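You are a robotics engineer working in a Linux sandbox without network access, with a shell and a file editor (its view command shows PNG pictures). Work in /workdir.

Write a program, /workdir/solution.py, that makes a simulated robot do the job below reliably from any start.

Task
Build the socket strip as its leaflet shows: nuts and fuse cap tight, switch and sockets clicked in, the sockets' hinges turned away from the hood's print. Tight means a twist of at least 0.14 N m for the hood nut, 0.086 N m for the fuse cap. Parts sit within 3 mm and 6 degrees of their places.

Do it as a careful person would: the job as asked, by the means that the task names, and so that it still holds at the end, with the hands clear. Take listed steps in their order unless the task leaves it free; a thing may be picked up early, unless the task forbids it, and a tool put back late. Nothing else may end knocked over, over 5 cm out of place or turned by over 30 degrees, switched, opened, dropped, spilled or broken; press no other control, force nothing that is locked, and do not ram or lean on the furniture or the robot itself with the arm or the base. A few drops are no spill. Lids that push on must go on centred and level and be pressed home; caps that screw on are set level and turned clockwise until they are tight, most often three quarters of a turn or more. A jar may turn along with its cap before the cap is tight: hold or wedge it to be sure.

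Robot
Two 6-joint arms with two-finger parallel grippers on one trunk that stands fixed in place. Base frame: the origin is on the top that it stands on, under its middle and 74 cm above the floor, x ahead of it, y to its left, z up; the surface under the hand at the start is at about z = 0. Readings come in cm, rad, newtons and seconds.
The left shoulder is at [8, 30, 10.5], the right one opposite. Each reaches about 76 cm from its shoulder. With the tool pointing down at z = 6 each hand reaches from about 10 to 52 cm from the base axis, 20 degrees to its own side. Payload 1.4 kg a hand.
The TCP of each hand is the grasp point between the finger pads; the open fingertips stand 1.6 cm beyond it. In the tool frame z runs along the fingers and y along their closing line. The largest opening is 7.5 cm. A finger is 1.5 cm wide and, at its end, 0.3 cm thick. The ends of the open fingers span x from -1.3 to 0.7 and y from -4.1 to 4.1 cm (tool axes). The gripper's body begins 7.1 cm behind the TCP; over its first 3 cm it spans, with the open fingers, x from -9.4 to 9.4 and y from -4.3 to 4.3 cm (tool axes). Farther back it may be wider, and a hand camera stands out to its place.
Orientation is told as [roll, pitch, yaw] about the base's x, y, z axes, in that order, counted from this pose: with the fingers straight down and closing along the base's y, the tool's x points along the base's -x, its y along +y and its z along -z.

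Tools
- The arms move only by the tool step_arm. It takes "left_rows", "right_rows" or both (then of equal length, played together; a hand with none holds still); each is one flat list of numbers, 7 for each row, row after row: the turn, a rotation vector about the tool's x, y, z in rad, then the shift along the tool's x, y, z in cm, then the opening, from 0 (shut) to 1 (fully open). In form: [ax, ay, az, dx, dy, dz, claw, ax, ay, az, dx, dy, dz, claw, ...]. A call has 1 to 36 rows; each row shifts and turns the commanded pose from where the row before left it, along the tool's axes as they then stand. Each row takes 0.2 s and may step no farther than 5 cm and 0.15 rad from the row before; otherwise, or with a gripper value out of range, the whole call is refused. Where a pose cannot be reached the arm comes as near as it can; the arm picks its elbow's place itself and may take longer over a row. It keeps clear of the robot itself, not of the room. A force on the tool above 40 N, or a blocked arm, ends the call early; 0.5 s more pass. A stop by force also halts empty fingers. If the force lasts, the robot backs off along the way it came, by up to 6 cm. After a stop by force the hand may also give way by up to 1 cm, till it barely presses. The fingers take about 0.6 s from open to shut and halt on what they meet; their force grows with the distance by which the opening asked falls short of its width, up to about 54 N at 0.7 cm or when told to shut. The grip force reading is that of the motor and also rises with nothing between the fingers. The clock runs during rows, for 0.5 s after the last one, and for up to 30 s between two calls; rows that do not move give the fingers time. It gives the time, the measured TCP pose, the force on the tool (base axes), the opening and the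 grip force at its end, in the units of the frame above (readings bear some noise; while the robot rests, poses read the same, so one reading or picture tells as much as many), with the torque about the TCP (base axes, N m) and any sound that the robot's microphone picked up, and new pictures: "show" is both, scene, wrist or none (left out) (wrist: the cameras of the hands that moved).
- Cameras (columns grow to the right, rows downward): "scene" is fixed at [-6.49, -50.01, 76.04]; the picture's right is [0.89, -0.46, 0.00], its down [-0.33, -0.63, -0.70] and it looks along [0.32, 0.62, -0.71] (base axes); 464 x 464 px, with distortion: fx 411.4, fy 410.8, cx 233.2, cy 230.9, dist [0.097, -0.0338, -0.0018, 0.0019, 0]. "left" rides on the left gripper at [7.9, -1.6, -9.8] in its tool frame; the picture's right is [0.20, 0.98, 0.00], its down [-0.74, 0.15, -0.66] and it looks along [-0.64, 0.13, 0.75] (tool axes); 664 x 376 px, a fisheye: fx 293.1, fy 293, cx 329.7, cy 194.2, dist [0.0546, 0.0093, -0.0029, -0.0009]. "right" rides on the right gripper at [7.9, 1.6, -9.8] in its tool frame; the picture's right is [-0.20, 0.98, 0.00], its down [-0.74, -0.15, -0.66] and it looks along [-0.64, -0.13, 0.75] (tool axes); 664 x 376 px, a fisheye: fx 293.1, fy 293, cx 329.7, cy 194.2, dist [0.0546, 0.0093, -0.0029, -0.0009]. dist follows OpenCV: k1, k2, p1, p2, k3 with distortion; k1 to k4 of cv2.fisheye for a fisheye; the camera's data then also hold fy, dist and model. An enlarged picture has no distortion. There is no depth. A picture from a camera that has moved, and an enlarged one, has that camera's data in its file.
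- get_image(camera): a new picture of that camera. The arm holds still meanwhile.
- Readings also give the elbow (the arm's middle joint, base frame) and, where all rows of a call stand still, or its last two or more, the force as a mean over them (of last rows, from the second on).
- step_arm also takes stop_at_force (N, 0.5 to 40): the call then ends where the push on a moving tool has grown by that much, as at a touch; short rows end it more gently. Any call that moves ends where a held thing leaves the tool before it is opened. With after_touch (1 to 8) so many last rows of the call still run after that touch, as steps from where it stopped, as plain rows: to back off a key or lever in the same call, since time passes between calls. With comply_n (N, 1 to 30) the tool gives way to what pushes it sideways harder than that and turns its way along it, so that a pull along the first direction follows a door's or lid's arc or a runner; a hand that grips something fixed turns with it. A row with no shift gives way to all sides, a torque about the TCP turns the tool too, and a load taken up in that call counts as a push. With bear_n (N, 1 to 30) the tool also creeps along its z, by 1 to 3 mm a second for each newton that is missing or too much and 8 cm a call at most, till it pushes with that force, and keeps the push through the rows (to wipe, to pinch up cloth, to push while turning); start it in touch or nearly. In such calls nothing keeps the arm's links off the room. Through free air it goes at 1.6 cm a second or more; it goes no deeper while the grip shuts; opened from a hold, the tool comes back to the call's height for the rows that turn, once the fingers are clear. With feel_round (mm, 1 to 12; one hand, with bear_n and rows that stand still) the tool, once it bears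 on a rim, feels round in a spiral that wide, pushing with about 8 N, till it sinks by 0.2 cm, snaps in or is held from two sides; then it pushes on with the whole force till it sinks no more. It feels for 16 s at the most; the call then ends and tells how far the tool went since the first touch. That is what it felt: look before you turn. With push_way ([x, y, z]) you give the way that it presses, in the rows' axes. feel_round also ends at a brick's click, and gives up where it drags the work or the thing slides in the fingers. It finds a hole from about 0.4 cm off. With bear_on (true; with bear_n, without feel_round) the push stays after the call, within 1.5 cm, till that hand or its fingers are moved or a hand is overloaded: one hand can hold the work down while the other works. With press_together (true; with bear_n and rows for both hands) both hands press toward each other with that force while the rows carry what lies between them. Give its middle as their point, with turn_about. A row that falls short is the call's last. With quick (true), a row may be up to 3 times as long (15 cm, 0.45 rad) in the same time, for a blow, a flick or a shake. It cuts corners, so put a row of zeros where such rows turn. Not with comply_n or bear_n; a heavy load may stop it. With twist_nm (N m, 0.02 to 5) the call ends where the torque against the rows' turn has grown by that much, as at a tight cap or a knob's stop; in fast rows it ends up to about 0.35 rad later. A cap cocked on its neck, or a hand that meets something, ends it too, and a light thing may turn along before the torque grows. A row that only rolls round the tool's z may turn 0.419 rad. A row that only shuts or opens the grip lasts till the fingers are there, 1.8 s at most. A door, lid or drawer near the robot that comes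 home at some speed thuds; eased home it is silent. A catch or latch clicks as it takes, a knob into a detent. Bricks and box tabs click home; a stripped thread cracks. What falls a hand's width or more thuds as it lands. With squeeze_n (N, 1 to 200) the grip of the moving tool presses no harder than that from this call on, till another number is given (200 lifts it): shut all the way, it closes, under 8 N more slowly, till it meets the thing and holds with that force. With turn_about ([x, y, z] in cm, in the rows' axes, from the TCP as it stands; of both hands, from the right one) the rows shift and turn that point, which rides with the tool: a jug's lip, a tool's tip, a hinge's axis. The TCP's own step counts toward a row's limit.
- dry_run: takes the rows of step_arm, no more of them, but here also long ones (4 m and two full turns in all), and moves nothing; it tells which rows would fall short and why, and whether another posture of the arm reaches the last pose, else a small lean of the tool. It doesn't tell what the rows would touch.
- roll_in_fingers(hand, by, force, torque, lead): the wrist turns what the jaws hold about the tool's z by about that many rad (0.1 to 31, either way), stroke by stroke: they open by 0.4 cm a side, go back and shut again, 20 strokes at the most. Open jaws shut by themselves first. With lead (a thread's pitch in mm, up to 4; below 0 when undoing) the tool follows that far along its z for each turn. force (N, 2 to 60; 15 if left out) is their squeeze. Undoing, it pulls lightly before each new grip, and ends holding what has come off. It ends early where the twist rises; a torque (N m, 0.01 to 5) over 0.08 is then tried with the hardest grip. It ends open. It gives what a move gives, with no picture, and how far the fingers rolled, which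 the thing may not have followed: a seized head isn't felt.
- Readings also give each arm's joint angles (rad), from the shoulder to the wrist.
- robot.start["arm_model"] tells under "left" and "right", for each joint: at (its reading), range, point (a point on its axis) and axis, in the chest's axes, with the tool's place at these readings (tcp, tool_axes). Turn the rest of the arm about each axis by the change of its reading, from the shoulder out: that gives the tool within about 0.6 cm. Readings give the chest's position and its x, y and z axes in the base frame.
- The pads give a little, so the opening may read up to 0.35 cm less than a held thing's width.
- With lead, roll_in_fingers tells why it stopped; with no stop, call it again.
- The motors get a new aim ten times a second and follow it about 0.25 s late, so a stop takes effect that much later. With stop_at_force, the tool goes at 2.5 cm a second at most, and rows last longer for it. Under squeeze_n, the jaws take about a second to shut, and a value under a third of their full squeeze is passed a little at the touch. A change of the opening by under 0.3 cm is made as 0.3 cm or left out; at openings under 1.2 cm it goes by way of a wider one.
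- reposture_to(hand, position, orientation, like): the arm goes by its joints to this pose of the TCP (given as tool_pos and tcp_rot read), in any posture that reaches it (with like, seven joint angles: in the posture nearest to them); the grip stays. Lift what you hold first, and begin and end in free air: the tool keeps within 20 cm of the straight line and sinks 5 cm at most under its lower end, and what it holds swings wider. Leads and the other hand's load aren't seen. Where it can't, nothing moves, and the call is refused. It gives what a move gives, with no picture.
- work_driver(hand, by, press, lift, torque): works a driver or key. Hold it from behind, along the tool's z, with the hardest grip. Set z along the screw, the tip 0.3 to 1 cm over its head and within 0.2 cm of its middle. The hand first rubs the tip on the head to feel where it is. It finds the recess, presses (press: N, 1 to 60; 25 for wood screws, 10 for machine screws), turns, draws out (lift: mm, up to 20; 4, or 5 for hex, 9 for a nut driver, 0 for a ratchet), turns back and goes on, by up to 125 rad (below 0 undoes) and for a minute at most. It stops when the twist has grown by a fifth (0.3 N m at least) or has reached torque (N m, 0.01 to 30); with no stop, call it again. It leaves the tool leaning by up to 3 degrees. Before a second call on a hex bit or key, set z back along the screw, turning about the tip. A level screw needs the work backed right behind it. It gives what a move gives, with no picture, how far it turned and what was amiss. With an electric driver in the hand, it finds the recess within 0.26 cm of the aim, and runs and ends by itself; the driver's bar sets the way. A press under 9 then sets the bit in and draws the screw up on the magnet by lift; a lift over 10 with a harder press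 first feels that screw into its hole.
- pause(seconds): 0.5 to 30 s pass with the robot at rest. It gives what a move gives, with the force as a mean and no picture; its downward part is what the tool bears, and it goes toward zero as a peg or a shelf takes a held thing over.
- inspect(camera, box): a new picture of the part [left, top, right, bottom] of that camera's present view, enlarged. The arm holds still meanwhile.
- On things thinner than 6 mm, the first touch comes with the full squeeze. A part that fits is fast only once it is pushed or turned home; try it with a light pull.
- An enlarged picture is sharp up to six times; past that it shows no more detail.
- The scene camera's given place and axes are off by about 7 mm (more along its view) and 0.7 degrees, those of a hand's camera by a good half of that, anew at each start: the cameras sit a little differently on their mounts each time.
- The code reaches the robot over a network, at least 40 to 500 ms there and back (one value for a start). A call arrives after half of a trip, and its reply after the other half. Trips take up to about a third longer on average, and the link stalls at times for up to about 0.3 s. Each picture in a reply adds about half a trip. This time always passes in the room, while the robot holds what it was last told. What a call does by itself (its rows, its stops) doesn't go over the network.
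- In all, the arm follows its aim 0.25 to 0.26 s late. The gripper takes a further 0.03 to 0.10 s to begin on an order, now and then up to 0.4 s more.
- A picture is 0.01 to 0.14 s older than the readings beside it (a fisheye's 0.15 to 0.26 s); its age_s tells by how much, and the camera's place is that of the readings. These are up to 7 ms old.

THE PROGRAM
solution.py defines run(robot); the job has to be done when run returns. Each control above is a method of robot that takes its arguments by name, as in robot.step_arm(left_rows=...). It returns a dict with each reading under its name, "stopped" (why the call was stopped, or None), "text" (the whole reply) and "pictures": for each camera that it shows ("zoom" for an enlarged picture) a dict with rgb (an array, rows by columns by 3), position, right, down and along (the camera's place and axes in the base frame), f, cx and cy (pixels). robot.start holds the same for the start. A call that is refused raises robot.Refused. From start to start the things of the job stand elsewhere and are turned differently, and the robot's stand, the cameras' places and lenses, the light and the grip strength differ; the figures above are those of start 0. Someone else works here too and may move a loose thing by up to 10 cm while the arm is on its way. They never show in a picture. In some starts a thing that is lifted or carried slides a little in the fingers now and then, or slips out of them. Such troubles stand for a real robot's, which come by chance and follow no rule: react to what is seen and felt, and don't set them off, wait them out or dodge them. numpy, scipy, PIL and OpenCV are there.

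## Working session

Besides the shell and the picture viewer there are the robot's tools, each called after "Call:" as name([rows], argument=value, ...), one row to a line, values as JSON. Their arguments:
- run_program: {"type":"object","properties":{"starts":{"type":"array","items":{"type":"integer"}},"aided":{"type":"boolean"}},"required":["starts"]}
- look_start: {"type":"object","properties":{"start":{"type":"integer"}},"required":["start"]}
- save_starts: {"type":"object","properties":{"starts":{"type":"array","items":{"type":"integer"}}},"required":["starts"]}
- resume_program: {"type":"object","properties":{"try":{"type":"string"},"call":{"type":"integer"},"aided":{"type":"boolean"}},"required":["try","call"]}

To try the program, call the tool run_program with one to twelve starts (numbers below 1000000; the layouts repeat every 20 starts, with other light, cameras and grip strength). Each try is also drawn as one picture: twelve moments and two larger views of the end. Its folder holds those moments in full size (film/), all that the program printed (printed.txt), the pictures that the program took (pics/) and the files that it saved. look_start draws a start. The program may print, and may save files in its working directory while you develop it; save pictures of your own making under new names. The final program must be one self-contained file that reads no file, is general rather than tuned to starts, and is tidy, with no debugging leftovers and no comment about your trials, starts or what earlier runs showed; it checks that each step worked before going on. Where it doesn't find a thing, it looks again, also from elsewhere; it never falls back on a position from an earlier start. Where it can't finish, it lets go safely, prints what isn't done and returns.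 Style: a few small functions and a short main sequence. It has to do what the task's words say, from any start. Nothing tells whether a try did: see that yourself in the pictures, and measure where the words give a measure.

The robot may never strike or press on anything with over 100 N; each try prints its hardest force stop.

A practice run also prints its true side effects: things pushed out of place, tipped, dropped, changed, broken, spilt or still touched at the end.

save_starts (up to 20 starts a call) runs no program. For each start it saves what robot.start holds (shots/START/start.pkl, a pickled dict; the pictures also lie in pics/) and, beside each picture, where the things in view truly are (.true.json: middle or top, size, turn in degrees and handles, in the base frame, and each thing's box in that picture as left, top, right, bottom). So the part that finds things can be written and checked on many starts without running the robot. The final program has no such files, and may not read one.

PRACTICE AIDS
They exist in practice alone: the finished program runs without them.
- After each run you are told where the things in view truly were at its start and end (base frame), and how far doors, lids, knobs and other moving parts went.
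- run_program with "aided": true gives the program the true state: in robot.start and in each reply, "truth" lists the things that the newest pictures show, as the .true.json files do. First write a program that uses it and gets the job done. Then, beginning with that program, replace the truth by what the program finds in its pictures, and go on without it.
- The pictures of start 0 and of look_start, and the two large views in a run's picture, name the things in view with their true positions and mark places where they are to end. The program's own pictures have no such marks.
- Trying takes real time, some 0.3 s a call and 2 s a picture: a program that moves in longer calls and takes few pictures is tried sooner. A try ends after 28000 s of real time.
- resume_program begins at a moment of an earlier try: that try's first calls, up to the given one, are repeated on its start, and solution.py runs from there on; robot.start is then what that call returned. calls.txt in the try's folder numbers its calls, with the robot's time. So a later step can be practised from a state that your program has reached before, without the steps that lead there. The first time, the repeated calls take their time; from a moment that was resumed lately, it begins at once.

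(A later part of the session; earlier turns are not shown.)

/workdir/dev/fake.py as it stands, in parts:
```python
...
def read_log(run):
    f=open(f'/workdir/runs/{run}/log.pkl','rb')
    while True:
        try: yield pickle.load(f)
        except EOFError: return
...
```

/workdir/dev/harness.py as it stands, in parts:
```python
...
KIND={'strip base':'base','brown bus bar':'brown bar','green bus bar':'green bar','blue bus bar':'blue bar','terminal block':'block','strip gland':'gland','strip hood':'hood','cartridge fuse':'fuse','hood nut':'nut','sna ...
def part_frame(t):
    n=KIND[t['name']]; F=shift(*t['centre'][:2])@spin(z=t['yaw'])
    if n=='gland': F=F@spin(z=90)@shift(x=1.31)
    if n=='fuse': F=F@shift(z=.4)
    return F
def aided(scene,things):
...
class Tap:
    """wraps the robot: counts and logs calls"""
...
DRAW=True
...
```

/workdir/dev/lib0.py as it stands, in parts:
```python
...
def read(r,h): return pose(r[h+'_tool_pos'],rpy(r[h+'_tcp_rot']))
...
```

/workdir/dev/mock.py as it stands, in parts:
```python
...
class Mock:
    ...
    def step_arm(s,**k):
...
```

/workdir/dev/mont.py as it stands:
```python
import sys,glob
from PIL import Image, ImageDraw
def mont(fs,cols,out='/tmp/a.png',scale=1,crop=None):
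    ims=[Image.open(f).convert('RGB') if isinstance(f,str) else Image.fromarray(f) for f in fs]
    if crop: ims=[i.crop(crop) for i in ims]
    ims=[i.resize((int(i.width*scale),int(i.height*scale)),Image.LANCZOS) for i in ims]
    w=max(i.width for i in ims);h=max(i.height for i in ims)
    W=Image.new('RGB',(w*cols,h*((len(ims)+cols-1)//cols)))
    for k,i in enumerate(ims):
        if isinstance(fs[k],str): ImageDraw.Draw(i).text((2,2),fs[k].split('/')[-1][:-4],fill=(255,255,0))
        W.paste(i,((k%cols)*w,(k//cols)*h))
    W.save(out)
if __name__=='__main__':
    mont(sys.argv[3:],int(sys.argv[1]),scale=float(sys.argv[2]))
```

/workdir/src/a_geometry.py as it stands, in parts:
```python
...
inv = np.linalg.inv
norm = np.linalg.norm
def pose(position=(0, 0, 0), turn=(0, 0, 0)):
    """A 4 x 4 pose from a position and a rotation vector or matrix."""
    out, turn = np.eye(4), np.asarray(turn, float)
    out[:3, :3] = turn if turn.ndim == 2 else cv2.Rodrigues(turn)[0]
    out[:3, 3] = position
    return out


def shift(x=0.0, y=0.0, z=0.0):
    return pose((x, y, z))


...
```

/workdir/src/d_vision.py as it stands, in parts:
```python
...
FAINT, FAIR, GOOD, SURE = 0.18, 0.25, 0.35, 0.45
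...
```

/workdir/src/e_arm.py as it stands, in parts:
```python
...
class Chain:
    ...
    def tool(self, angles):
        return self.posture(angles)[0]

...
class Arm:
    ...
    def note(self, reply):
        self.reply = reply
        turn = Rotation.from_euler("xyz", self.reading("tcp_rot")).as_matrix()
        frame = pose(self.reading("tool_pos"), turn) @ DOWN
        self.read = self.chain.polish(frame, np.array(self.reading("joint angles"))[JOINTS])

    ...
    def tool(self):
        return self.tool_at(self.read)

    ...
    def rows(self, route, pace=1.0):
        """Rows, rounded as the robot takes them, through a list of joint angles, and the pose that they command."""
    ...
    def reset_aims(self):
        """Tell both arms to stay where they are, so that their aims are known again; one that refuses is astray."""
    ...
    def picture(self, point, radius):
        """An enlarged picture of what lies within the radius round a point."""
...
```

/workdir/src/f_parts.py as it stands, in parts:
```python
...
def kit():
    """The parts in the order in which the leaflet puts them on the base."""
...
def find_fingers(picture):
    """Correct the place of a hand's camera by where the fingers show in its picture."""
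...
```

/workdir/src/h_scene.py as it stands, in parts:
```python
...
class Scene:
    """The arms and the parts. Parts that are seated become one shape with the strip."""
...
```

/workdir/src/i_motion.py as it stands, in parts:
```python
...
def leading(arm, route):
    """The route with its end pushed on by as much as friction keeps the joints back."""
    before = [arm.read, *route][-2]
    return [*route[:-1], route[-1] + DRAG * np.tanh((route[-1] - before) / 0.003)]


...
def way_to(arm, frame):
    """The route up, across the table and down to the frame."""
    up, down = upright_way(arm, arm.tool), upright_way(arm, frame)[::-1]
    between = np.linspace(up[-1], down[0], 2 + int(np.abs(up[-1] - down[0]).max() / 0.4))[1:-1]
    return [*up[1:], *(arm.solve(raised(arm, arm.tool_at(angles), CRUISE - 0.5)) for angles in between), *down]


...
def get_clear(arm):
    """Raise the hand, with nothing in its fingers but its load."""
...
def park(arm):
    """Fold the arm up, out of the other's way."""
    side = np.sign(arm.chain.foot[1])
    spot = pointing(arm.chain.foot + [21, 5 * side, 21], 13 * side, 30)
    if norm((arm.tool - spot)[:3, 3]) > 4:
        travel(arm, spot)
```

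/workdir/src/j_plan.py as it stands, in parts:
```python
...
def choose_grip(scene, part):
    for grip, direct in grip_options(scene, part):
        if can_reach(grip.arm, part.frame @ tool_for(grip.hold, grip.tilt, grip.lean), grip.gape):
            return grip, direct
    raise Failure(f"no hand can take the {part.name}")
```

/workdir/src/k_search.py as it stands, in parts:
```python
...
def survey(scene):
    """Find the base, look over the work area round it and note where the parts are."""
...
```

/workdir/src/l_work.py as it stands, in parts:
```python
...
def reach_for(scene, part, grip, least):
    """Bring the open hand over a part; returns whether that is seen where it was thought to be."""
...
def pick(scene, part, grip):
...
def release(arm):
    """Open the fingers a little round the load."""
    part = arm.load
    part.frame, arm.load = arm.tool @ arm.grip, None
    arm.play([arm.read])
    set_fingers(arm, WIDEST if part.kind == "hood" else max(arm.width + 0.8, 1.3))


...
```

```bash
cd /workdir; cat src/d_vision.py; sed -n 1,99p src/b_solids.py
```

```text
# ---------------------------------------------------------------- fitting shapes to pictures

Body = namedtuple("Body", "shape frame blind", defaults=[False])
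Outline = namedtuple("Outline", "points normals contrast")
Fit = namedtuple("Fit", "frame quality count info")
# Shares of a shape's edges, lengthwise and across, that a picture bears out.
FAINT, FAIR, GOOD, SURE = 0.18, 0.25, 0.35, 0.45
VIVID = np.float32(2.5 * np.eye(3) - 0.5)  # hue counts for more than brightness, which shadows change


def vivid(colours):
    """Colours on a scale on which edges keep most of their size in shadow."""
    return 185 * np.log(np.float32(colours) + 60) @ VIVID


class Picture:
    """An enlarged picture with its pinhole camera."""

    def __init__(self, data, frame):
        self.frame, self.rgb = frame, data["rgb"]
        self.f, self.centre = data["f"], np.array([data["cx"], data["cy"]])
        self.size = np.array(self.rgb.shape[1::-1])

    @property
    def eye(self):
        return self.frame[:3, 3]

    def pixels(self, points):
        seen = apply(inv(self.frame), points)
        return self.centre + self.f * seen[..., :2] / np.maximum(seen[..., 2:], 0.5)

    def rays(self, pixels):
        flat = (pixels - self.centre) / self.f
        return np.c_[flat, np.ones(len(flat))] @ self.frame[:3, :3].T

    def bounds(self, body):
        pixels = self.pixels(apply(body.frame, body.shape.points))
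        return np.clip(pixels.min(0) - 20, 0, self.size), np.clip(pixels.max(0) + 20, 0, self.size)

    def holds(self, pixels, margin=4):
        return ((pixels > margin) & (pixels < self.size - 1 - margin)).all(-1)

    @functools.lru_cache(6)
    def gradients(self, step=1):
        """Colour steps across and down the picture shrunk by step, in grey levels of a sharp edge."""
        gain = np.float32(130 / np.clip(np.median(self.rgb), 70, 190))
        smooth = cv2.GaussianBlur(vivid(gain * self.rgb), (0, 0), 0.9 * step)[::step, ::step]
        return [cv2.Sobel(smooth, -1, *way, scale=0.42) for way in ((1, 0), (0, 1))]

    def steps(self, edges, pixels):
        """The colour step of the expected kind across each outline point, for each of a row of pixels."""
        across, down = (cv2.remap(g, np.float32(pixels), None, cv2.INTER_LINEAR) for g in self.gradients())
        steps = across * edges.normals[:, None, :1] + down * edges.normals[:, None, 1:]
        return np.einsum("nsc,nc->ns", steps, edges.contrast / norm(edges.contrast, axis=1, keepdims=True))


def outline(picture, body, others, spacing=5.0, limit=900):
    """Points on a body's visible edges, with the colour step that is expected across each."""
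    shape, frame = body.shape, body.frame
    ends = shape.drawn_edges(apply(inv(frame), picture.eye))
    tips = picture.pixels(apply(frame, shape.points[ends]))
    length = np.minimum(norm(tips[:, 1] - tips[:, 0], axis=1), 2500)
    total = np.r_[0, np.cumsum(length)]
    marks = np.arange(spacing / 2, total[-1], spacing)
    edge = np.searchsorted(total, marks) - 1
    ends, along = ends[edge], (marks - total[edge]) / length[edge]
    run = shape.points[ends[:, 1]] - shape.points[ends[:, 0]]
    points = shape.points[ends[:, 0]] + along[:, None] * run
    pixels = picture.pixels(apply(frame, points))
    depth = apply(inv(picture.frame) @ frame, points)[:, 2]
    keep = np.flatnonzero(picture.holds(pixels) & (depth > 2))
    if len(keep) > 2 * limit:
        keep = keep[np.linspace(0, len(keep) - 1, 2 * limit).astype(int)]
    run, points, pixels, depth = (a[keep] for a in (run, points, pixels, depth))
    normals = (picture.pixels(apply(frame, points + 1e-3 * run)) - pixels)[:, ::-1] * [1, -1]
    normals /= norm(normals, axis=1, keepdims=True) + 1e-12
    rays = picture.rays(np.vstack([pixels, pixels - 1.5 * normals, pixels + 1.5 * normals]))
    nearest, colour = np.full(len(rays), 1e5), np.tile(np.array(MAT, float), (len(rays), 1))
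    for each in [body, *others]:
        met, shade = each.shape.cast(each.frame, picture.eye, rays)
        colour[met < nearest] = np.nan if each.blind else shade[met < nearest]
        nearest = np.minimum(nearest, met)
    _, before, after = vivid(colour).reshape(3, -1, 3)
    contrast = np.nan_to_num(after - before)
    seen = (nearest[:len(points)] > depth - 0.04) & (norm(contrast, axis=1) > 24)
    return Outline(*(a[seen] for a in (points, normals, contrast)))


def importance(edges):
    return np.minimum(norm(edges.contrast, axis=1) / 150, 1)


def agreement(step, expected):
    """How well a measured colour step bears out an edge of the expected size, from 0 to 1."""
    return np.tanh(np.maximum(step, 0) / (10 + 0.25 * expected)) ** 2


def edge_offsets(picture, frame, edges, reach):
    """Offsets and strengths of the matching colour steps across each outline point."""
    offsets = np.arange(-reach - 1, reach + 2, dtype=float)
    pixels = picture.pixels(apply(frame, edges.points))
    profile = picture.steps(edges, pixels[:, None] + offsets[:, None] * edges.normals[:, None])
    low, mid, high = profile[:, :-2], profile[:, 1:-1], profile[:, 2:]
    peak = (mid > low) & (mid >= high)
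    fine = np.where(peak, 0.5 * (low - high) / np.minimum(low - 2 * mid + high, -1e-6), 0)
    return offsets[1:-1] + fine, peak * agreement(mid, norm(edges.contrast, axis=1, keepdims=True))


def edge_rates(picture, frame, edges):
    """Pixels that each outline point moves across its edge for a twist of the body in its own frame."""
    relative = inv(picture.frame) @ frame
    seen = apply(relative, edges.points)
    inward = -(edges.normals * seen[:, :2]).sum(1) / seen[:, 2]
    pull = (np.c_[edges.normals, inward] * picture.f / seen[:, 2:]) @ relative[:3, :3]
    return np.c_[pull, np.cross(edges.points, pull)]


def bearings(edges, rates):
    """How much each outline point tells of the body's place along each of its axes."""
    return importance(edges) * (rates[:, :3].T / norm(rates[:, :3], axis=1)) ** 2


def nearest_edges(offsets, strength, moved_by, width):
    """For each outline point, the way to the edge that most likely is its own, and the trust in it."""
    gaps = offsets - moved_by[:, None]
    weight = strength * np.exp(-0.5 * (gaps / width) ** 2)
    total = weight.sum(1)
    return (weight * gaps).sum(1) / (total + 1e-9), total / (total + 0.25)


def best(fits):
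    return max(fits, key=lambda fit: fit.quality)


def leeway(shifts, turns):
    """The covariance of a pose that may be off by so many cm and degrees along and about its axes."""
    return np.diag(np.r_[np.ones(3) * shifts, np.ones(3) * np.radians(turns)] ** 2)


def refine(picture, body, others, prior, spread, reaches=(12, 6, 3)):
    """Fit a body to the picture's edges; spread is the covariance of its pose about the prior."""
    frame, stiffness = body.frame, inv(spread)
    for reach in reaches:
        edges = outline(picture, body._replace(frame=frame), others)
        if len(edges.points) < 8:
            return Fit(frame, 0.0, 0, stiffness)
        offsets, strength = edge_offsets(picture, frame, edges, reach)
        rates, step = edge_rates(picture, frame, edges), np.zeros(6)
        drift = twist(inv(prior) @ frame)
        for width in np.geomspace(0.6 * reach, max(0.2 * reach, 0.8), 6):
            gaps, trust = nearest_edges(offsets, strength, rates @ step, width)
            weight = trust * importance(edges) / (8 * (0.3 + 0.2 * width) ** 2)
            info = rates.T @ (weight[:, None] * rates) + stiffness
            step += np.linalg.solve(info, rates.T @ (weight * gaps) - stiffness @ (drift + step))
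        frame = frame @ pose(step[:3], step[3:])
    slack = np.clip(0.03 * picture.f / norm(frame[:3, 3] - picture.eye), 1.6, 3)
    near = np.exp(-0.5 * ((offsets - (rates @ step)[:, None]) / slack) ** 2)
    weights = bearings(edges, rates)[:2]
    return Fit(frame, min(weights @ (strength * near).max(1) / (weights.sum(1) + 0.5)), len(near), info)


def scan(picture, body, others, axis, reach):
    """The best shift of a body along one of its axes, by up to reach cm."""
    edges, ways = outline(picture, body, others), np.outer(np.linspace(-reach, reach, int(80 * reach) + 1), np.eye(3)[axis])
    if len(edges.points) < 8:
        return shift()
    steps = picture.steps(edges, picture.pixels(apply(body.frame, edges.points[:, None] + ways)))
    weights = bearings(edges, edge_rates(picture, body.frame, edges))[axis]
    return shift(*ways[np.argmax(weights @ agreement(steps, norm(edges.contrast, axis=1, keepdims=True)))])


def slide(picture, body, others, reach, step=3):
    """The frame that the best shift across the picture, by up to reach cm, gives a body."""
    edges = outline(picture, body, others, spacing=2.0 * step, limit=200)
    if len(edges.points) < 8:
        return body.frame
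    points = apply(body.frame, edges.points)
    depth = np.median(apply(inv(picture.frame), points)[:, 2])
    span = int(reach * picture.f / depth / step) + 1
    field = np.pad(np.dstack(picture.gradients(step)), ((span, span + 1), (span, span + 1), (0, 0)))
    size = norm(edges.contrast, axis=1)
    weight = importance(edges)
    probes = (edges.normals[:, :, None] * (edges.contrast / size[:, None])[:, None]).reshape(-1, 6)
    score = np.zeros((2 * span + 1,) * 2, np.float32)
    corners = np.round(picture.pixels(points) / step).astype(int)
    for (u, v), probe, expected, w in zip(corners, probes.astype(np.float32), size, weight):
        score += w * agreement(field[v:v + 2 * span + 1, u:u + 2 * span + 1] @ probe, np.float32(expected))
    v, u = np.unravel_index(score.argmax(), score.shape)
    way = picture.frame[:3, :2] @ (np.array([u, v]) - span) * step * depth / picture.f
    return shift(*way) @ body.frame
# ---------------------------------------------------------------- solid models

Solid = namedtuple("Solid", "points colour hole", defaults=[False])


def box(xs, ys, zs, colour):
    return Solid(np.array(list(itertools.product(xs, ys, zs)), float), colour)


def lathe(profile, colour, at=(0, 0), sides=28):
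    """The solid that (radius, height) pairs sweep round an upright axis."""
    angles = np.arange(sides) * 2 * np.pi / sides
    return Solid(np.array([(at[0] + r * np.cos(a), at[1] + r * np.sin(a), z)
                           for r, z in profile for a in angles]), colour)


def disc(radius, zs, colour, at=(0, 0), sides=28):
    return lathe([(radius, z) for z in zs], colour, at, sides)


def moved(frame, solid):
    return solid._replace(points=apply(frame, solid.points))


def hole(solid):
    return solid._replace(hole=True)


def both(value):
    return -value, value


class Shape:
    """Convex solids with their edges and a ray caster. A hole is cut out of the solids before it."""

    def __init__(self, solids):
        self.solids = solids
        self.points = np.vstack([solid.points for solid in solids])
        planes, owner, edges, first = [], [], [], 0
        for index, solid in enumerate(solids):
            hull = ConvexHull(solid.points)
            faces = hull.equations
            same = (faces[:, :3] @ faces[:, :3].T > 1 - 1e-7).argmax(1)
            kept, face = np.unique(same, return_inverse=True)
            for i, neighbours in enumerate(hull.neighbors):
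                for corner, j in enumerate(neighbours):
                    if face[i] < face[j]:
                        ends = first + np.delete(hull.simplices[i], corner)
                        edges.append([*ends, len(planes) + face[i], len(planes) + face[j]])
            planes += list(faces[kept])
            owner += [index] * len(kept)
            first += len(solid.points)
        self.planes, self.owner, self.edges = np.array(planes), np.array(owner), np.array(edges)
        self.starts = np.searchsorted(self.owner, np.arange(len(solids)))
        self.holes = np.array([solid.hole for solid in solids])
        self.colours = np.array([solid.colour for solid in solids], float)

    def cast(self, frame, eye, rays):
        """Depth and shaded colour that each ray from the eye meets, the shape being at frame."""
        eye, rays = apply(inv(frame), eye), (rays @ frame[:3, :3]).astype(np.float32)
        rate = rays @ self.planes[:, :3].T.astype(np.float32)
        rate[rate == 0] = 1e-9
        depth = -(self.planes @ np.r_[eye, 1]).astype(np.float32) / rate
        enter = np.maximum.reduceat(np.where(rate < 0, depth, 0), self.starts, axis=1)
        leave = np.minimum.reduceat(np.where(rate > 0, depth, 1e6), self.starts, axis=1)
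        met, wall = enter.copy(), np.tile(np.arange(len(self.solids)), (len(rays), 1))
        for h in np.flatnonzero(self.holes):
            inside = (met[:, :h] > enter[:, [h]] - 1e-3) & (met[:, :h] < leave[:, [h]])
            met[:, :h], wall[:, :h] = np.where(inside, leave[:, [h]], met[:, :h]), np.where(inside, h, wall[:, :h])
        met[(met > leave - 1e-3) | self.holes] = 1e6
        rows, nearest = np.arange(len(rays)), met.argmin(1)
        met, wall = met[rows, nearest], wall[rows, nearest]
        face = np.where(self.owner == wall[:, None], np.abs(depth - met[:, None]), 1e9).argmin(1)
        upward = np.clip(self.planes[face, :3] @ frame[2, :3], 0, 1)
        return met, self.colours[wall] * (0.62 + 0.38 * upward[:, None])

    def drawn_edges(self, eye):
        """Point numbers of the edges that are creases or outlines for an eye in the shape's frame."""
        one, other = self.planes[self.edges[:, 2]], self.planes[self.edges[:, 3]]
        sees_one, sees_other = one @ np.r_[eye, 1] > 0, other @ np.r_[eye, 1] > 0
        crease = (one[:, :3] * other[:, :3]).sum(1) < 0.8
        return self.edges[(sees_one != sees_other) | (crease & sees_one), :2]

    def distance(self, points):
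        """About how far each point, in the shape's frame, is outside it."""
        heights = np.maximum.reduceat(points @ self.planes[:, :3].T + self.planes[:, 3], self.starts, axis=1)
        return heights[:, ~self.holes].min(1)

    def wire(self):
        """Points along the edges."""
        ends = self.points[self.edges[:, :2]]
        points = [ends[:, 0] + share * (ends[:, 1] - ends[:, 0]) for share in np.linspace(0, 1, 7)]
        return np.unique(np.vstack(points).round(2), axis=0)

    def gap(self, points, most):
        """The least distance of any of the points, if it is under the most."""
        near = ((points > self.points.min(0) - most) & (points < self.points.max(0) + most)).all(1)
        return self.distance(points[near]).min(initial=most)
```

```bash
cd /workdir; for r in 035_start119 036_start139; do echo "== $r"; grep -B5 -A1 "left the tool" runs/$r/trace.txt | grep -v "RES    !" | cut -c1-230 | tail -16; done; python3 - <<'E'
exec(open('/workdir/dev/survey.py').read())
for run,a,b,kind in(('044_start245',464,476,'rocker switch'),('044_start248',204,216,'strip hood')):
    log=read_log(run); next(log)
    for n,nm,k,r in log:
        if n>b: break
        if n<a or isinstance(r,str): continue
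        for t in r.get('truth') or []:
            if t['name']==kind: print(n,t)
        if n==467 and '245' in run or n==208 and '248' in run:
            print(np.array(k.get('left_rows') or k['right_rows']).reshape(-1,7).round(2))
E
```

```text
== 035_start119
[155]   spot base q=0.07 n=840 (17.3 -0.3 0.0|-79)
[156] dry_run {'left_rows': 6} t None None F None w None every row is in reach
[157] step_arm {'left_rows': 15} t 341.3 [24.25, 6.15, 14.85] F [-3.8, 3.0, -2.8] w 2.57 
[158]   spot base q=0.00 n=0 None
[159] dry_run {'left_rows': 6} t None None F None w None every row is in reach
[160] step_arm {'left_rows': 15} t 344.8 [23.67, 5.65, 14.96] F [0.0, -0.4, 0.2] w 0.0 heard: thud | stopped in row 9 (left hand): the held thing left the tool; the commanded pose is now the measured one
[161] reposture_to {'hand': 'left'} t 345.7 [23.62, 5.61, 14.96] F [0.0, -0.1, -0.4] w 0.0 
--
[278]   spot base q=0.23 n=590 (43.9 -9.9 0.0|-5)
[279] dry_run {'left_rows': 5} t None None F None w None every row is in reach
[280] step_arm {'left_rows': 10} t 635.6 [22.97, -9.65, 22.51] F [-24.4, 2.4, 9.6] w 2.61 
[281]   spot base q=0.11 n=726 (45.1 -11.5 0.3|-4)
[282] dry_run {'left_rows': 8} t None None F None w None every row is in reach
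[283] step_arm {'left_rows': 22} t 644.2 [20.26, 24.21, 16.71] F [-1.0, 0.5, -0.5] w 0.0 left hand out of reach, approached as far as the arm can: row 20 (row 20: the arm would meet the robot's body; short by 0.3 cm and 0.017 rad)
== 036_start139
[455]   spot base q=0.22 n=1121 (11.3 23.4 -0.9|137)
[456] dry_run {'left_rows': 5} t None None F None w None every row is in reach
[457] step_arm {'left_rows': 6} t 931.9 [11.96, 0.37, 14.4] F [1.4, 0.8, -0.6] w 2.7 
[458]   spot base q=0.31 n=1193 (1.9 15.2 2.9|-48)
[459] dry_run {'left_rows': 26} t None None F None w None every row is in reach
[460] step_arm {'left_rows': 27} t 939.9 [12.14, 2.4, 13.52] F [0.3, -0.4, -0.1] w 0.0 the left upper arm leant on something, up to 6 N | heard: thud | stopped in row 10 (left hand): the held thing left the tool; the commanded pos
[461] reposture_to {'hand': 'left'} t 940.7 [12.14, 2.41, 13.52] F [-0.5, -0.2, 0.4] w 0.0 
464 {'name': 'rocker switch', 'centre': [26.4, -11.8, 1.4], 'size': [2.5, 3.3, 2.7], 'yaw': 79.0, 'tilt': 0, 'foot_top_z': [0.0, 2.7]}
465 {'name': 'rocker switch', 'centre': [26.3, -12.0, 8.2], 'size': [2.5, 3.3, 2.7], 'yaw': 79.0, 'tilt': 1, 'foot_top_z': [6.8, 9.6]}
466 {'name': 'rocker switch', 'centre': [26.3, -12.0, 8.2], 'size': [2.5, 3.3, 2.7], 'yaw': 79.0, 'tilt': 1, 'foot_top_z': [6.8, 9.6]}
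467 {'name': 'rocker switch', 'centre': [21.3, -10.6, 1.4], 'size': [2.5, 3.3, 2.7], 'yaw': -28.0, 'tilt': 0, 'foot_top_z': [0.0, 2.7]}
[[-0.01  0.01  0.    0.27  0.01 -0.1   0.  ]
 [ 0.   -0.    0.13  0.14  0.54 -0.01  0.  ]
 [ 0.   -0.    0.13  0.14  0.51 -0.01  0.  ]
 [-0.   -0.    0.13  0.13  0.5  -0.01  0.  ]
 [-0.   -0.    0.13  0.13  0.47 -0.01  0.  ]
 [-0.   -0.    0.13  0.11  0.46 -0.01  0.  ]
 [-0.   -0.    0.13  0.1   0.45 -0.01  0.  ]
 [-0.   -0.    0.13  0.09  0.42 -0.01  0.  ]
 [-0.   -0.    0.13  0.07  0.41 -0.01  0.  ]
 [-0.   -0.    0.13  0.06  0.41 -0.01  0.  ]
 [-0.   -0.    0.13  0.03  0.39 -0.01  0.  ]
 [-0.   -0.    0.13  0.02  0.39 -0.    0.  ]
 [-0.   -0.    0.13 -0.01  0.38 -0.01  0.  ]
 [-0.   -0.    0.13 -0.03  0.38 -0.01  0.  ]
 [-0.   -0.    0.13 -0.04  0.37 -0.01  0.  ]
 [-0.   -0.    0.13 -0.07  0.39 -0.01  0.  ]
 [ 0.    0.    0.   -0.06 -0.14  2.    0.  ]
 [ 0.    0.    0.   -0.05 -0.11  1.49  0.  ]
 [ 0.    0.    0.   -0.04 -0.1   1.49  0.  ]
 [ 0.01  0.    0.   -0.   -0.34  1.99  0.  ]
 [-0.    0.   -0.   -0.   -0.   -0.    0.  ]
 [-0.    0.   -0.   -0.   -0.   -0.    0.  ]
 [-0.    0.   -0.   -0.   -0.   -0.    0.  ]]
468 {'name': 'rocker switch', 'centre': [21.3, -10.6, 1.4], 'size': [2.5, 3.3, 2.7], 'yaw': -28.0, 'tilt': 0, 'foot_top_z': [0.0, 2.7]}
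469 {'name': 'rocker switch', 'centre': [21.3, -10.6, 1.4], 'size': [2.5, 3.3, 2.7], 'yaw': -28.0, 'tilt': 0, 'foot_top_z': [0.0, 2.7]}
470 {'name': 'rocker switch', 'centre': [21.3, -10.6, 1.4], 'size': [2.5, 3.3, 2.7], 'yaw': -28.0, 'tilt': 0, 'foot_top_z': [0.0, 2.7]}
471 {'name': 'rocker switch', 'centre': [21.3, -10.6, 1.4], 'size': [2.5, 3.3, 2.7], 'yaw': -28.0, 'tilt': 0, 'foot_top_z': [0.0, 2.7]}
472 {'name': 'rocker switch', 'centre': [21.3, -10.6, 1.4], 'size': [2.5, 3.3, 2.7], 'yaw': -28.0, 'tilt': 0, 'foot_top_z': [0.0, 2.7]}
473 {'name': 'rocker switch', 'centre': [21.3, -10.6, 1.4], 'size': [2.5, 3.3, 2.7], 'yaw': -28.0, 'tilt': 0, 'foot_top_z': [0.0, 2.7]}
474 {'name': 'rocker switch', 'centre': [21.3, -10.6, 1.4], 'size': [2.5, 3.3, 2.7], 'yaw': -28.0, 'tilt': 0, 'foot_top_z': [0.0, 2.7]}
475 {'name': 'rocker switch', 'centre': [21.3, -10.6, 1.4], 'size': [2.5, 3.3, 2.7], 'yaw': -28.0, 'tilt': 0, 'foot_top_z': [0.0, 2.7]}
476 {'name': 'rocker switch', 'centre': [21.3, -10.6, 1.4], 'size': [2.5, 3.3, 2.7], 'yaw': -28.0, 'tilt': 0, 'foot_top_z': [0.0, 2.7]}
204 {'name': 'strip hood', 'centre': [47.6, 30.7, 1.9], 'size': [31.6, 6.0, 3.8], 'yaw': -90.0, 'tilt': 0, 'foot_top_z': [0.0, 3.8]}
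205 {'name': 'strip hood', 'centre': [47.6, 30.7, 1.9], 'size': [31.6, 6.0, 3.8], 'yaw': -90.0, 'tilt': 0, 'foot_top_z': [0.0, 3.8]}
206 {'name': 'strip hood', 'centre': [47.6, 30.7, 8.5], 'size': [31.6, 6.0, 3.8], 'yaw': -90.0, 'tilt': 1, 'foot_top_z': [6.5, 10.5]}
207 {'name': 'strip hood', 'centre': [47.6, 30.7, 8.5], 'size': [31.6, 6.0, 3.8], 'yaw': -90.0, 'tilt': 1, 'foot_top_z': [6.5, 10.5]}
208 {'name': 'strip hood', 'centre': [38.0, 29.8, 2.7], 'size': [31.6, 6.0, 3.8], 'yaw': -94.0, 'tilt': 17, 'foot_top_z': [0.0, 5.4]}
[[ 0.02  0.   -0.    0.11 -0.09 -0.1   0.  ]
 [-0.    0.   -0.   -0.23 -3.51 -1.46  0.  ]
 [-0.    0.   -0.   -0.03 -3.76 -0.9   0.  ]
 [-0.   -0.   -0.    0.17 -3.93 -0.32  0.  ]
 [-0.   -0.   -0.    0.35 -4.01  0.29  0.  ]
 [-0.   -0.   -0.    0.52 -3.98  0.91  0.  ]
 [-0.   -0.   -0.    0.64 -3.86  1.5   0.  ]
 [ 0.01  0.    0.    0.01 -0.1   1.08  0.  ]
 [ 0.    0.    0.   -0.    0.   -0.    0.  ]
 [ 0.    0.    0.   -0.    0.   -0.    0.  ]
 [ 0.    0.    0.   -0.    0.   -0.    0.  ]]
209 {'name': 'strip hood', 'centre': [38.0, 29.8, 2.7], 'size': [31.6, 6.0, 3.8], 'yaw': -94.0, 'tilt': 17, 'foot_top_z': [0.0, 5.4]}
210 {'name': 'strip hood', 'centre': [38.0, 29.8, 2.7], 'size': [31.6, 6.0, 3.8], 'yaw': -94.0, 'tilt': 17, 'foot_top_z': [0.0, 5.4]}
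211 {'name': 'strip hood', 'centre': [38.0, 29.8, 2.7], 'size': [31.6, 6.0, 3.8], 'yaw': -94.0, 'tilt': 17, 'foot_top_z': [0.0, 5.4]}
212 {'name': 'strip hood', 'centre': [38.0, 29.8, 2.7], 'size': [31.6, 6.0, 3.8], 'yaw': -94.0, 'tilt': 17, 'foot_top_z': [0.0, 5.4]}
213 {'name': 'strip hood', 'centre': [38.0, 29.8, 2.7], 'size': [31.6, 6.0, 3.8], 'yaw': -94.0, 'tilt': 17, 'foot_top_z': [0.0, 5.4]}
214 {'name': 'strip hood', 'centre': [38.0, 29.8, 2.7], 'size': [31.6, 6.0, 3.8], 'yaw': -94.0, 'tilt': 17, 'foot_top_z': [0.0, 5.4]}
215 {'name': 'strip hood', 'centre': [38.0, 29.8, 2.7], 'size': [31.6, 6.0, 3.8], 'yaw': -94.0, 'tilt': 17, 'foot_top_z': [0.0, 5.4]}
216 {'name': 'strip hood', 'centre': [38.0, 29.8, 2.7], 'size': [31.6, 6.0, 3.8], 'yaw': -94.0, 'tilt': 17, 'foot_top_z': [0.0, 5.4]}
```

```bash
cd /workdir
cat dev/prod.py | head -20; cat dev/build.py; cat > solution.py <<'E'
exec(open('/workdir/dev/prod.py').read()); exec(open('/workdir/dev/harness.py').read())
def run(robot):
    robot=Tap(robot,quiet=True); scene=Scene(robot); aided(scene,robot.start['truth'])
    global DRAW; DRAW=False
    rng=np.random.default_rng(int(abs(scene.strip.frame[1,3])*1000)+int(robot.start['left_tool_pos'][2]*100))
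    scene.arms[0].reset_aims()
    for arm in scene.arms:
        park(arm); any(find_fingers(arm.picture(arm.tool[:3,3],r)) for r in (5.6,7,4.8))
    parts=[p for p in scene.kit if p.kind not in('hood','fuse')]; parts=[parts[i] for i in rng.permutation(len(parts))]+[scene.fuse,scene.kit[5]]
    for part in parts:
        try:
            if part.frame is None: continue
            for tries in range(3):
                grip,direct=choose_grip(scene,part)
                if reach_for(scene,part,grip,GOOD): break
            pick(scene,part,grip); arm=grip.arm
            goal=shift(z=1)@grip.goal@inv(arm.grip)
            route=leading(arm,way_to(arm,goal)); rows,arm.command=arm.rows(route); arm.aim=np.clip(route[-1],arm.chain.low+.003,arm.chain.high-.003)
            F=arm.tool; P=[]
            for r in rows: F=F@pose(r[3:6],r[:3]); P.append(F[:3,3])
            d=norm((np.array(P)-P[0])[:,:2],axis=1); k=int(np.argmax(d>min(rng.uniform(3,12),.8*d.max())))
            rows[k:,6]=min(arm.width+3,7.5)/7.5; rows=rows[:min(k+5,36)]
            arm.note(robot.step_arm(**{arm.hand+'_rows':rows.ravel().tolist()})); arm.load=None; arm.opening=rows[-1,6]*7.5; arm.reset_aims()
            ts=[t for t in robot.truth if KIND.get(t['name'])==part.name]; t=min(ts,key=lambda t:norm(t['centre'][:2]-P[k][:2]))
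            print(part.name,'tilt',grip.tilt,'v%.0f z%.0f'%(norm((P[k]-P[k-1])[:2])*5,P[k][2]),'->',np.round(t['centre'][:2]-P[k][:2],0),'TILT',t['tilt'],t['foot_top_z'])
            part.frame=part_frame(t)
            get_clear(arm)
        except (Failure,robot.Refused) as e:
            print(part.name,'FAIL',e)
            for a in scene.arms:
                if a.load: release(a)
                with contextlib.suppress(Failure): get_clear(a)
E
```

```text
# loads the production modules into the caller's globals:  exec(open('/workdir/dev/prod.py').read())
import glob,pickle,json,sys,os,time
sys.path.insert(0,'/workdir/dev')
_src=globals().get('SRC','/workdir/src')
for _f in sorted(glob.glob(_src+'/[a-z]_*.py')): exec(compile(open(_f).read(),_f,'exec'))
from mont import mont
np.set_printoptions(precision=3,suppress=True,linewidth=200)
def draw(pic,body,others=(),im=None,k=1.5,gain=1.):
    if im is None: im=cv2.convertScaleAbs(cv2.resize(pic.rgb,None,fx=k,fy=k,interpolation=cv2.INTER_CUBIC),alpha=gain)
    e=outline(pic,body,others,spacing=4,limit=3000)
    if len(e.points)<2: return im
    o,s=edge_offsets(pic,body.frame,e,3); ok=(s*np.exp(-.5*(o/1.6)**2)).max(1)
    for p,g in zip((pic.pixels(apply(body.frame,e.points))+.5)*k-.5,ok):
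        cv2.circle(im,tuple(np.round(p*16).astype(int)),12,(0,255,255) if g>.3 else (255,0,255),-1,cv2.LINE_AA,4)
    return im
def truth(s):
    out=[]
    for c in ('scene','left','right'):
        for t in json.load(open(f'/workdir/shots/{s%20}/pics/000_{c}.true.json'))['things']:
            if not any(o['name']==t['name'] and o['centre']==t['centre'] for o in out): out.append(t)
# python3 dev/build.py [clean|log]: writes solution.py
import glob,sys,ast,builtins,symtable
parts=[open(f).read().strip('\n') for f in sorted(glob.glob('/workdir/src/[a-z]_*.py'))]
text='\n\n\n'.join(parts)+'\n'
top=symtable.symtable(text,'s','exec'); known={s.get_name() for s in top.get_symbols() if s.is_assigned() or s.is_imported() or s.is_namespace()}|set(dir(builtins)); used=set()
def walk(t):
    for s in t.get_symbols():
        if s.is_referenced() and (s.is_global() or t is top):
            used.add(s.get_name())
            if s.get_name() not in known: print('UNDEFINED',s.get_name(),'in',t.get_name())
    for c in t.get_children(): walk(c)
walk(top); print('unused:',sorted(known-used-set(dir(builtins))),'lines',text.count('\n'),'longest',max(map(len,text.split('\n'))))
mode=sys.argv[1] if sys.argv[1:] else ''
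if mode=='clean': open('/workdir/solution.py','w').write(text)
if mode=='log':
    prod=open('/workdir/dev/prod.py').read(); draw=prod[prod.index('np.set_print'):prod.index('def truth')]
    open('/workdir/solution.py','w').write(text+'\n\n'+draw+open('/workdir/dev/harness.py').read())
```

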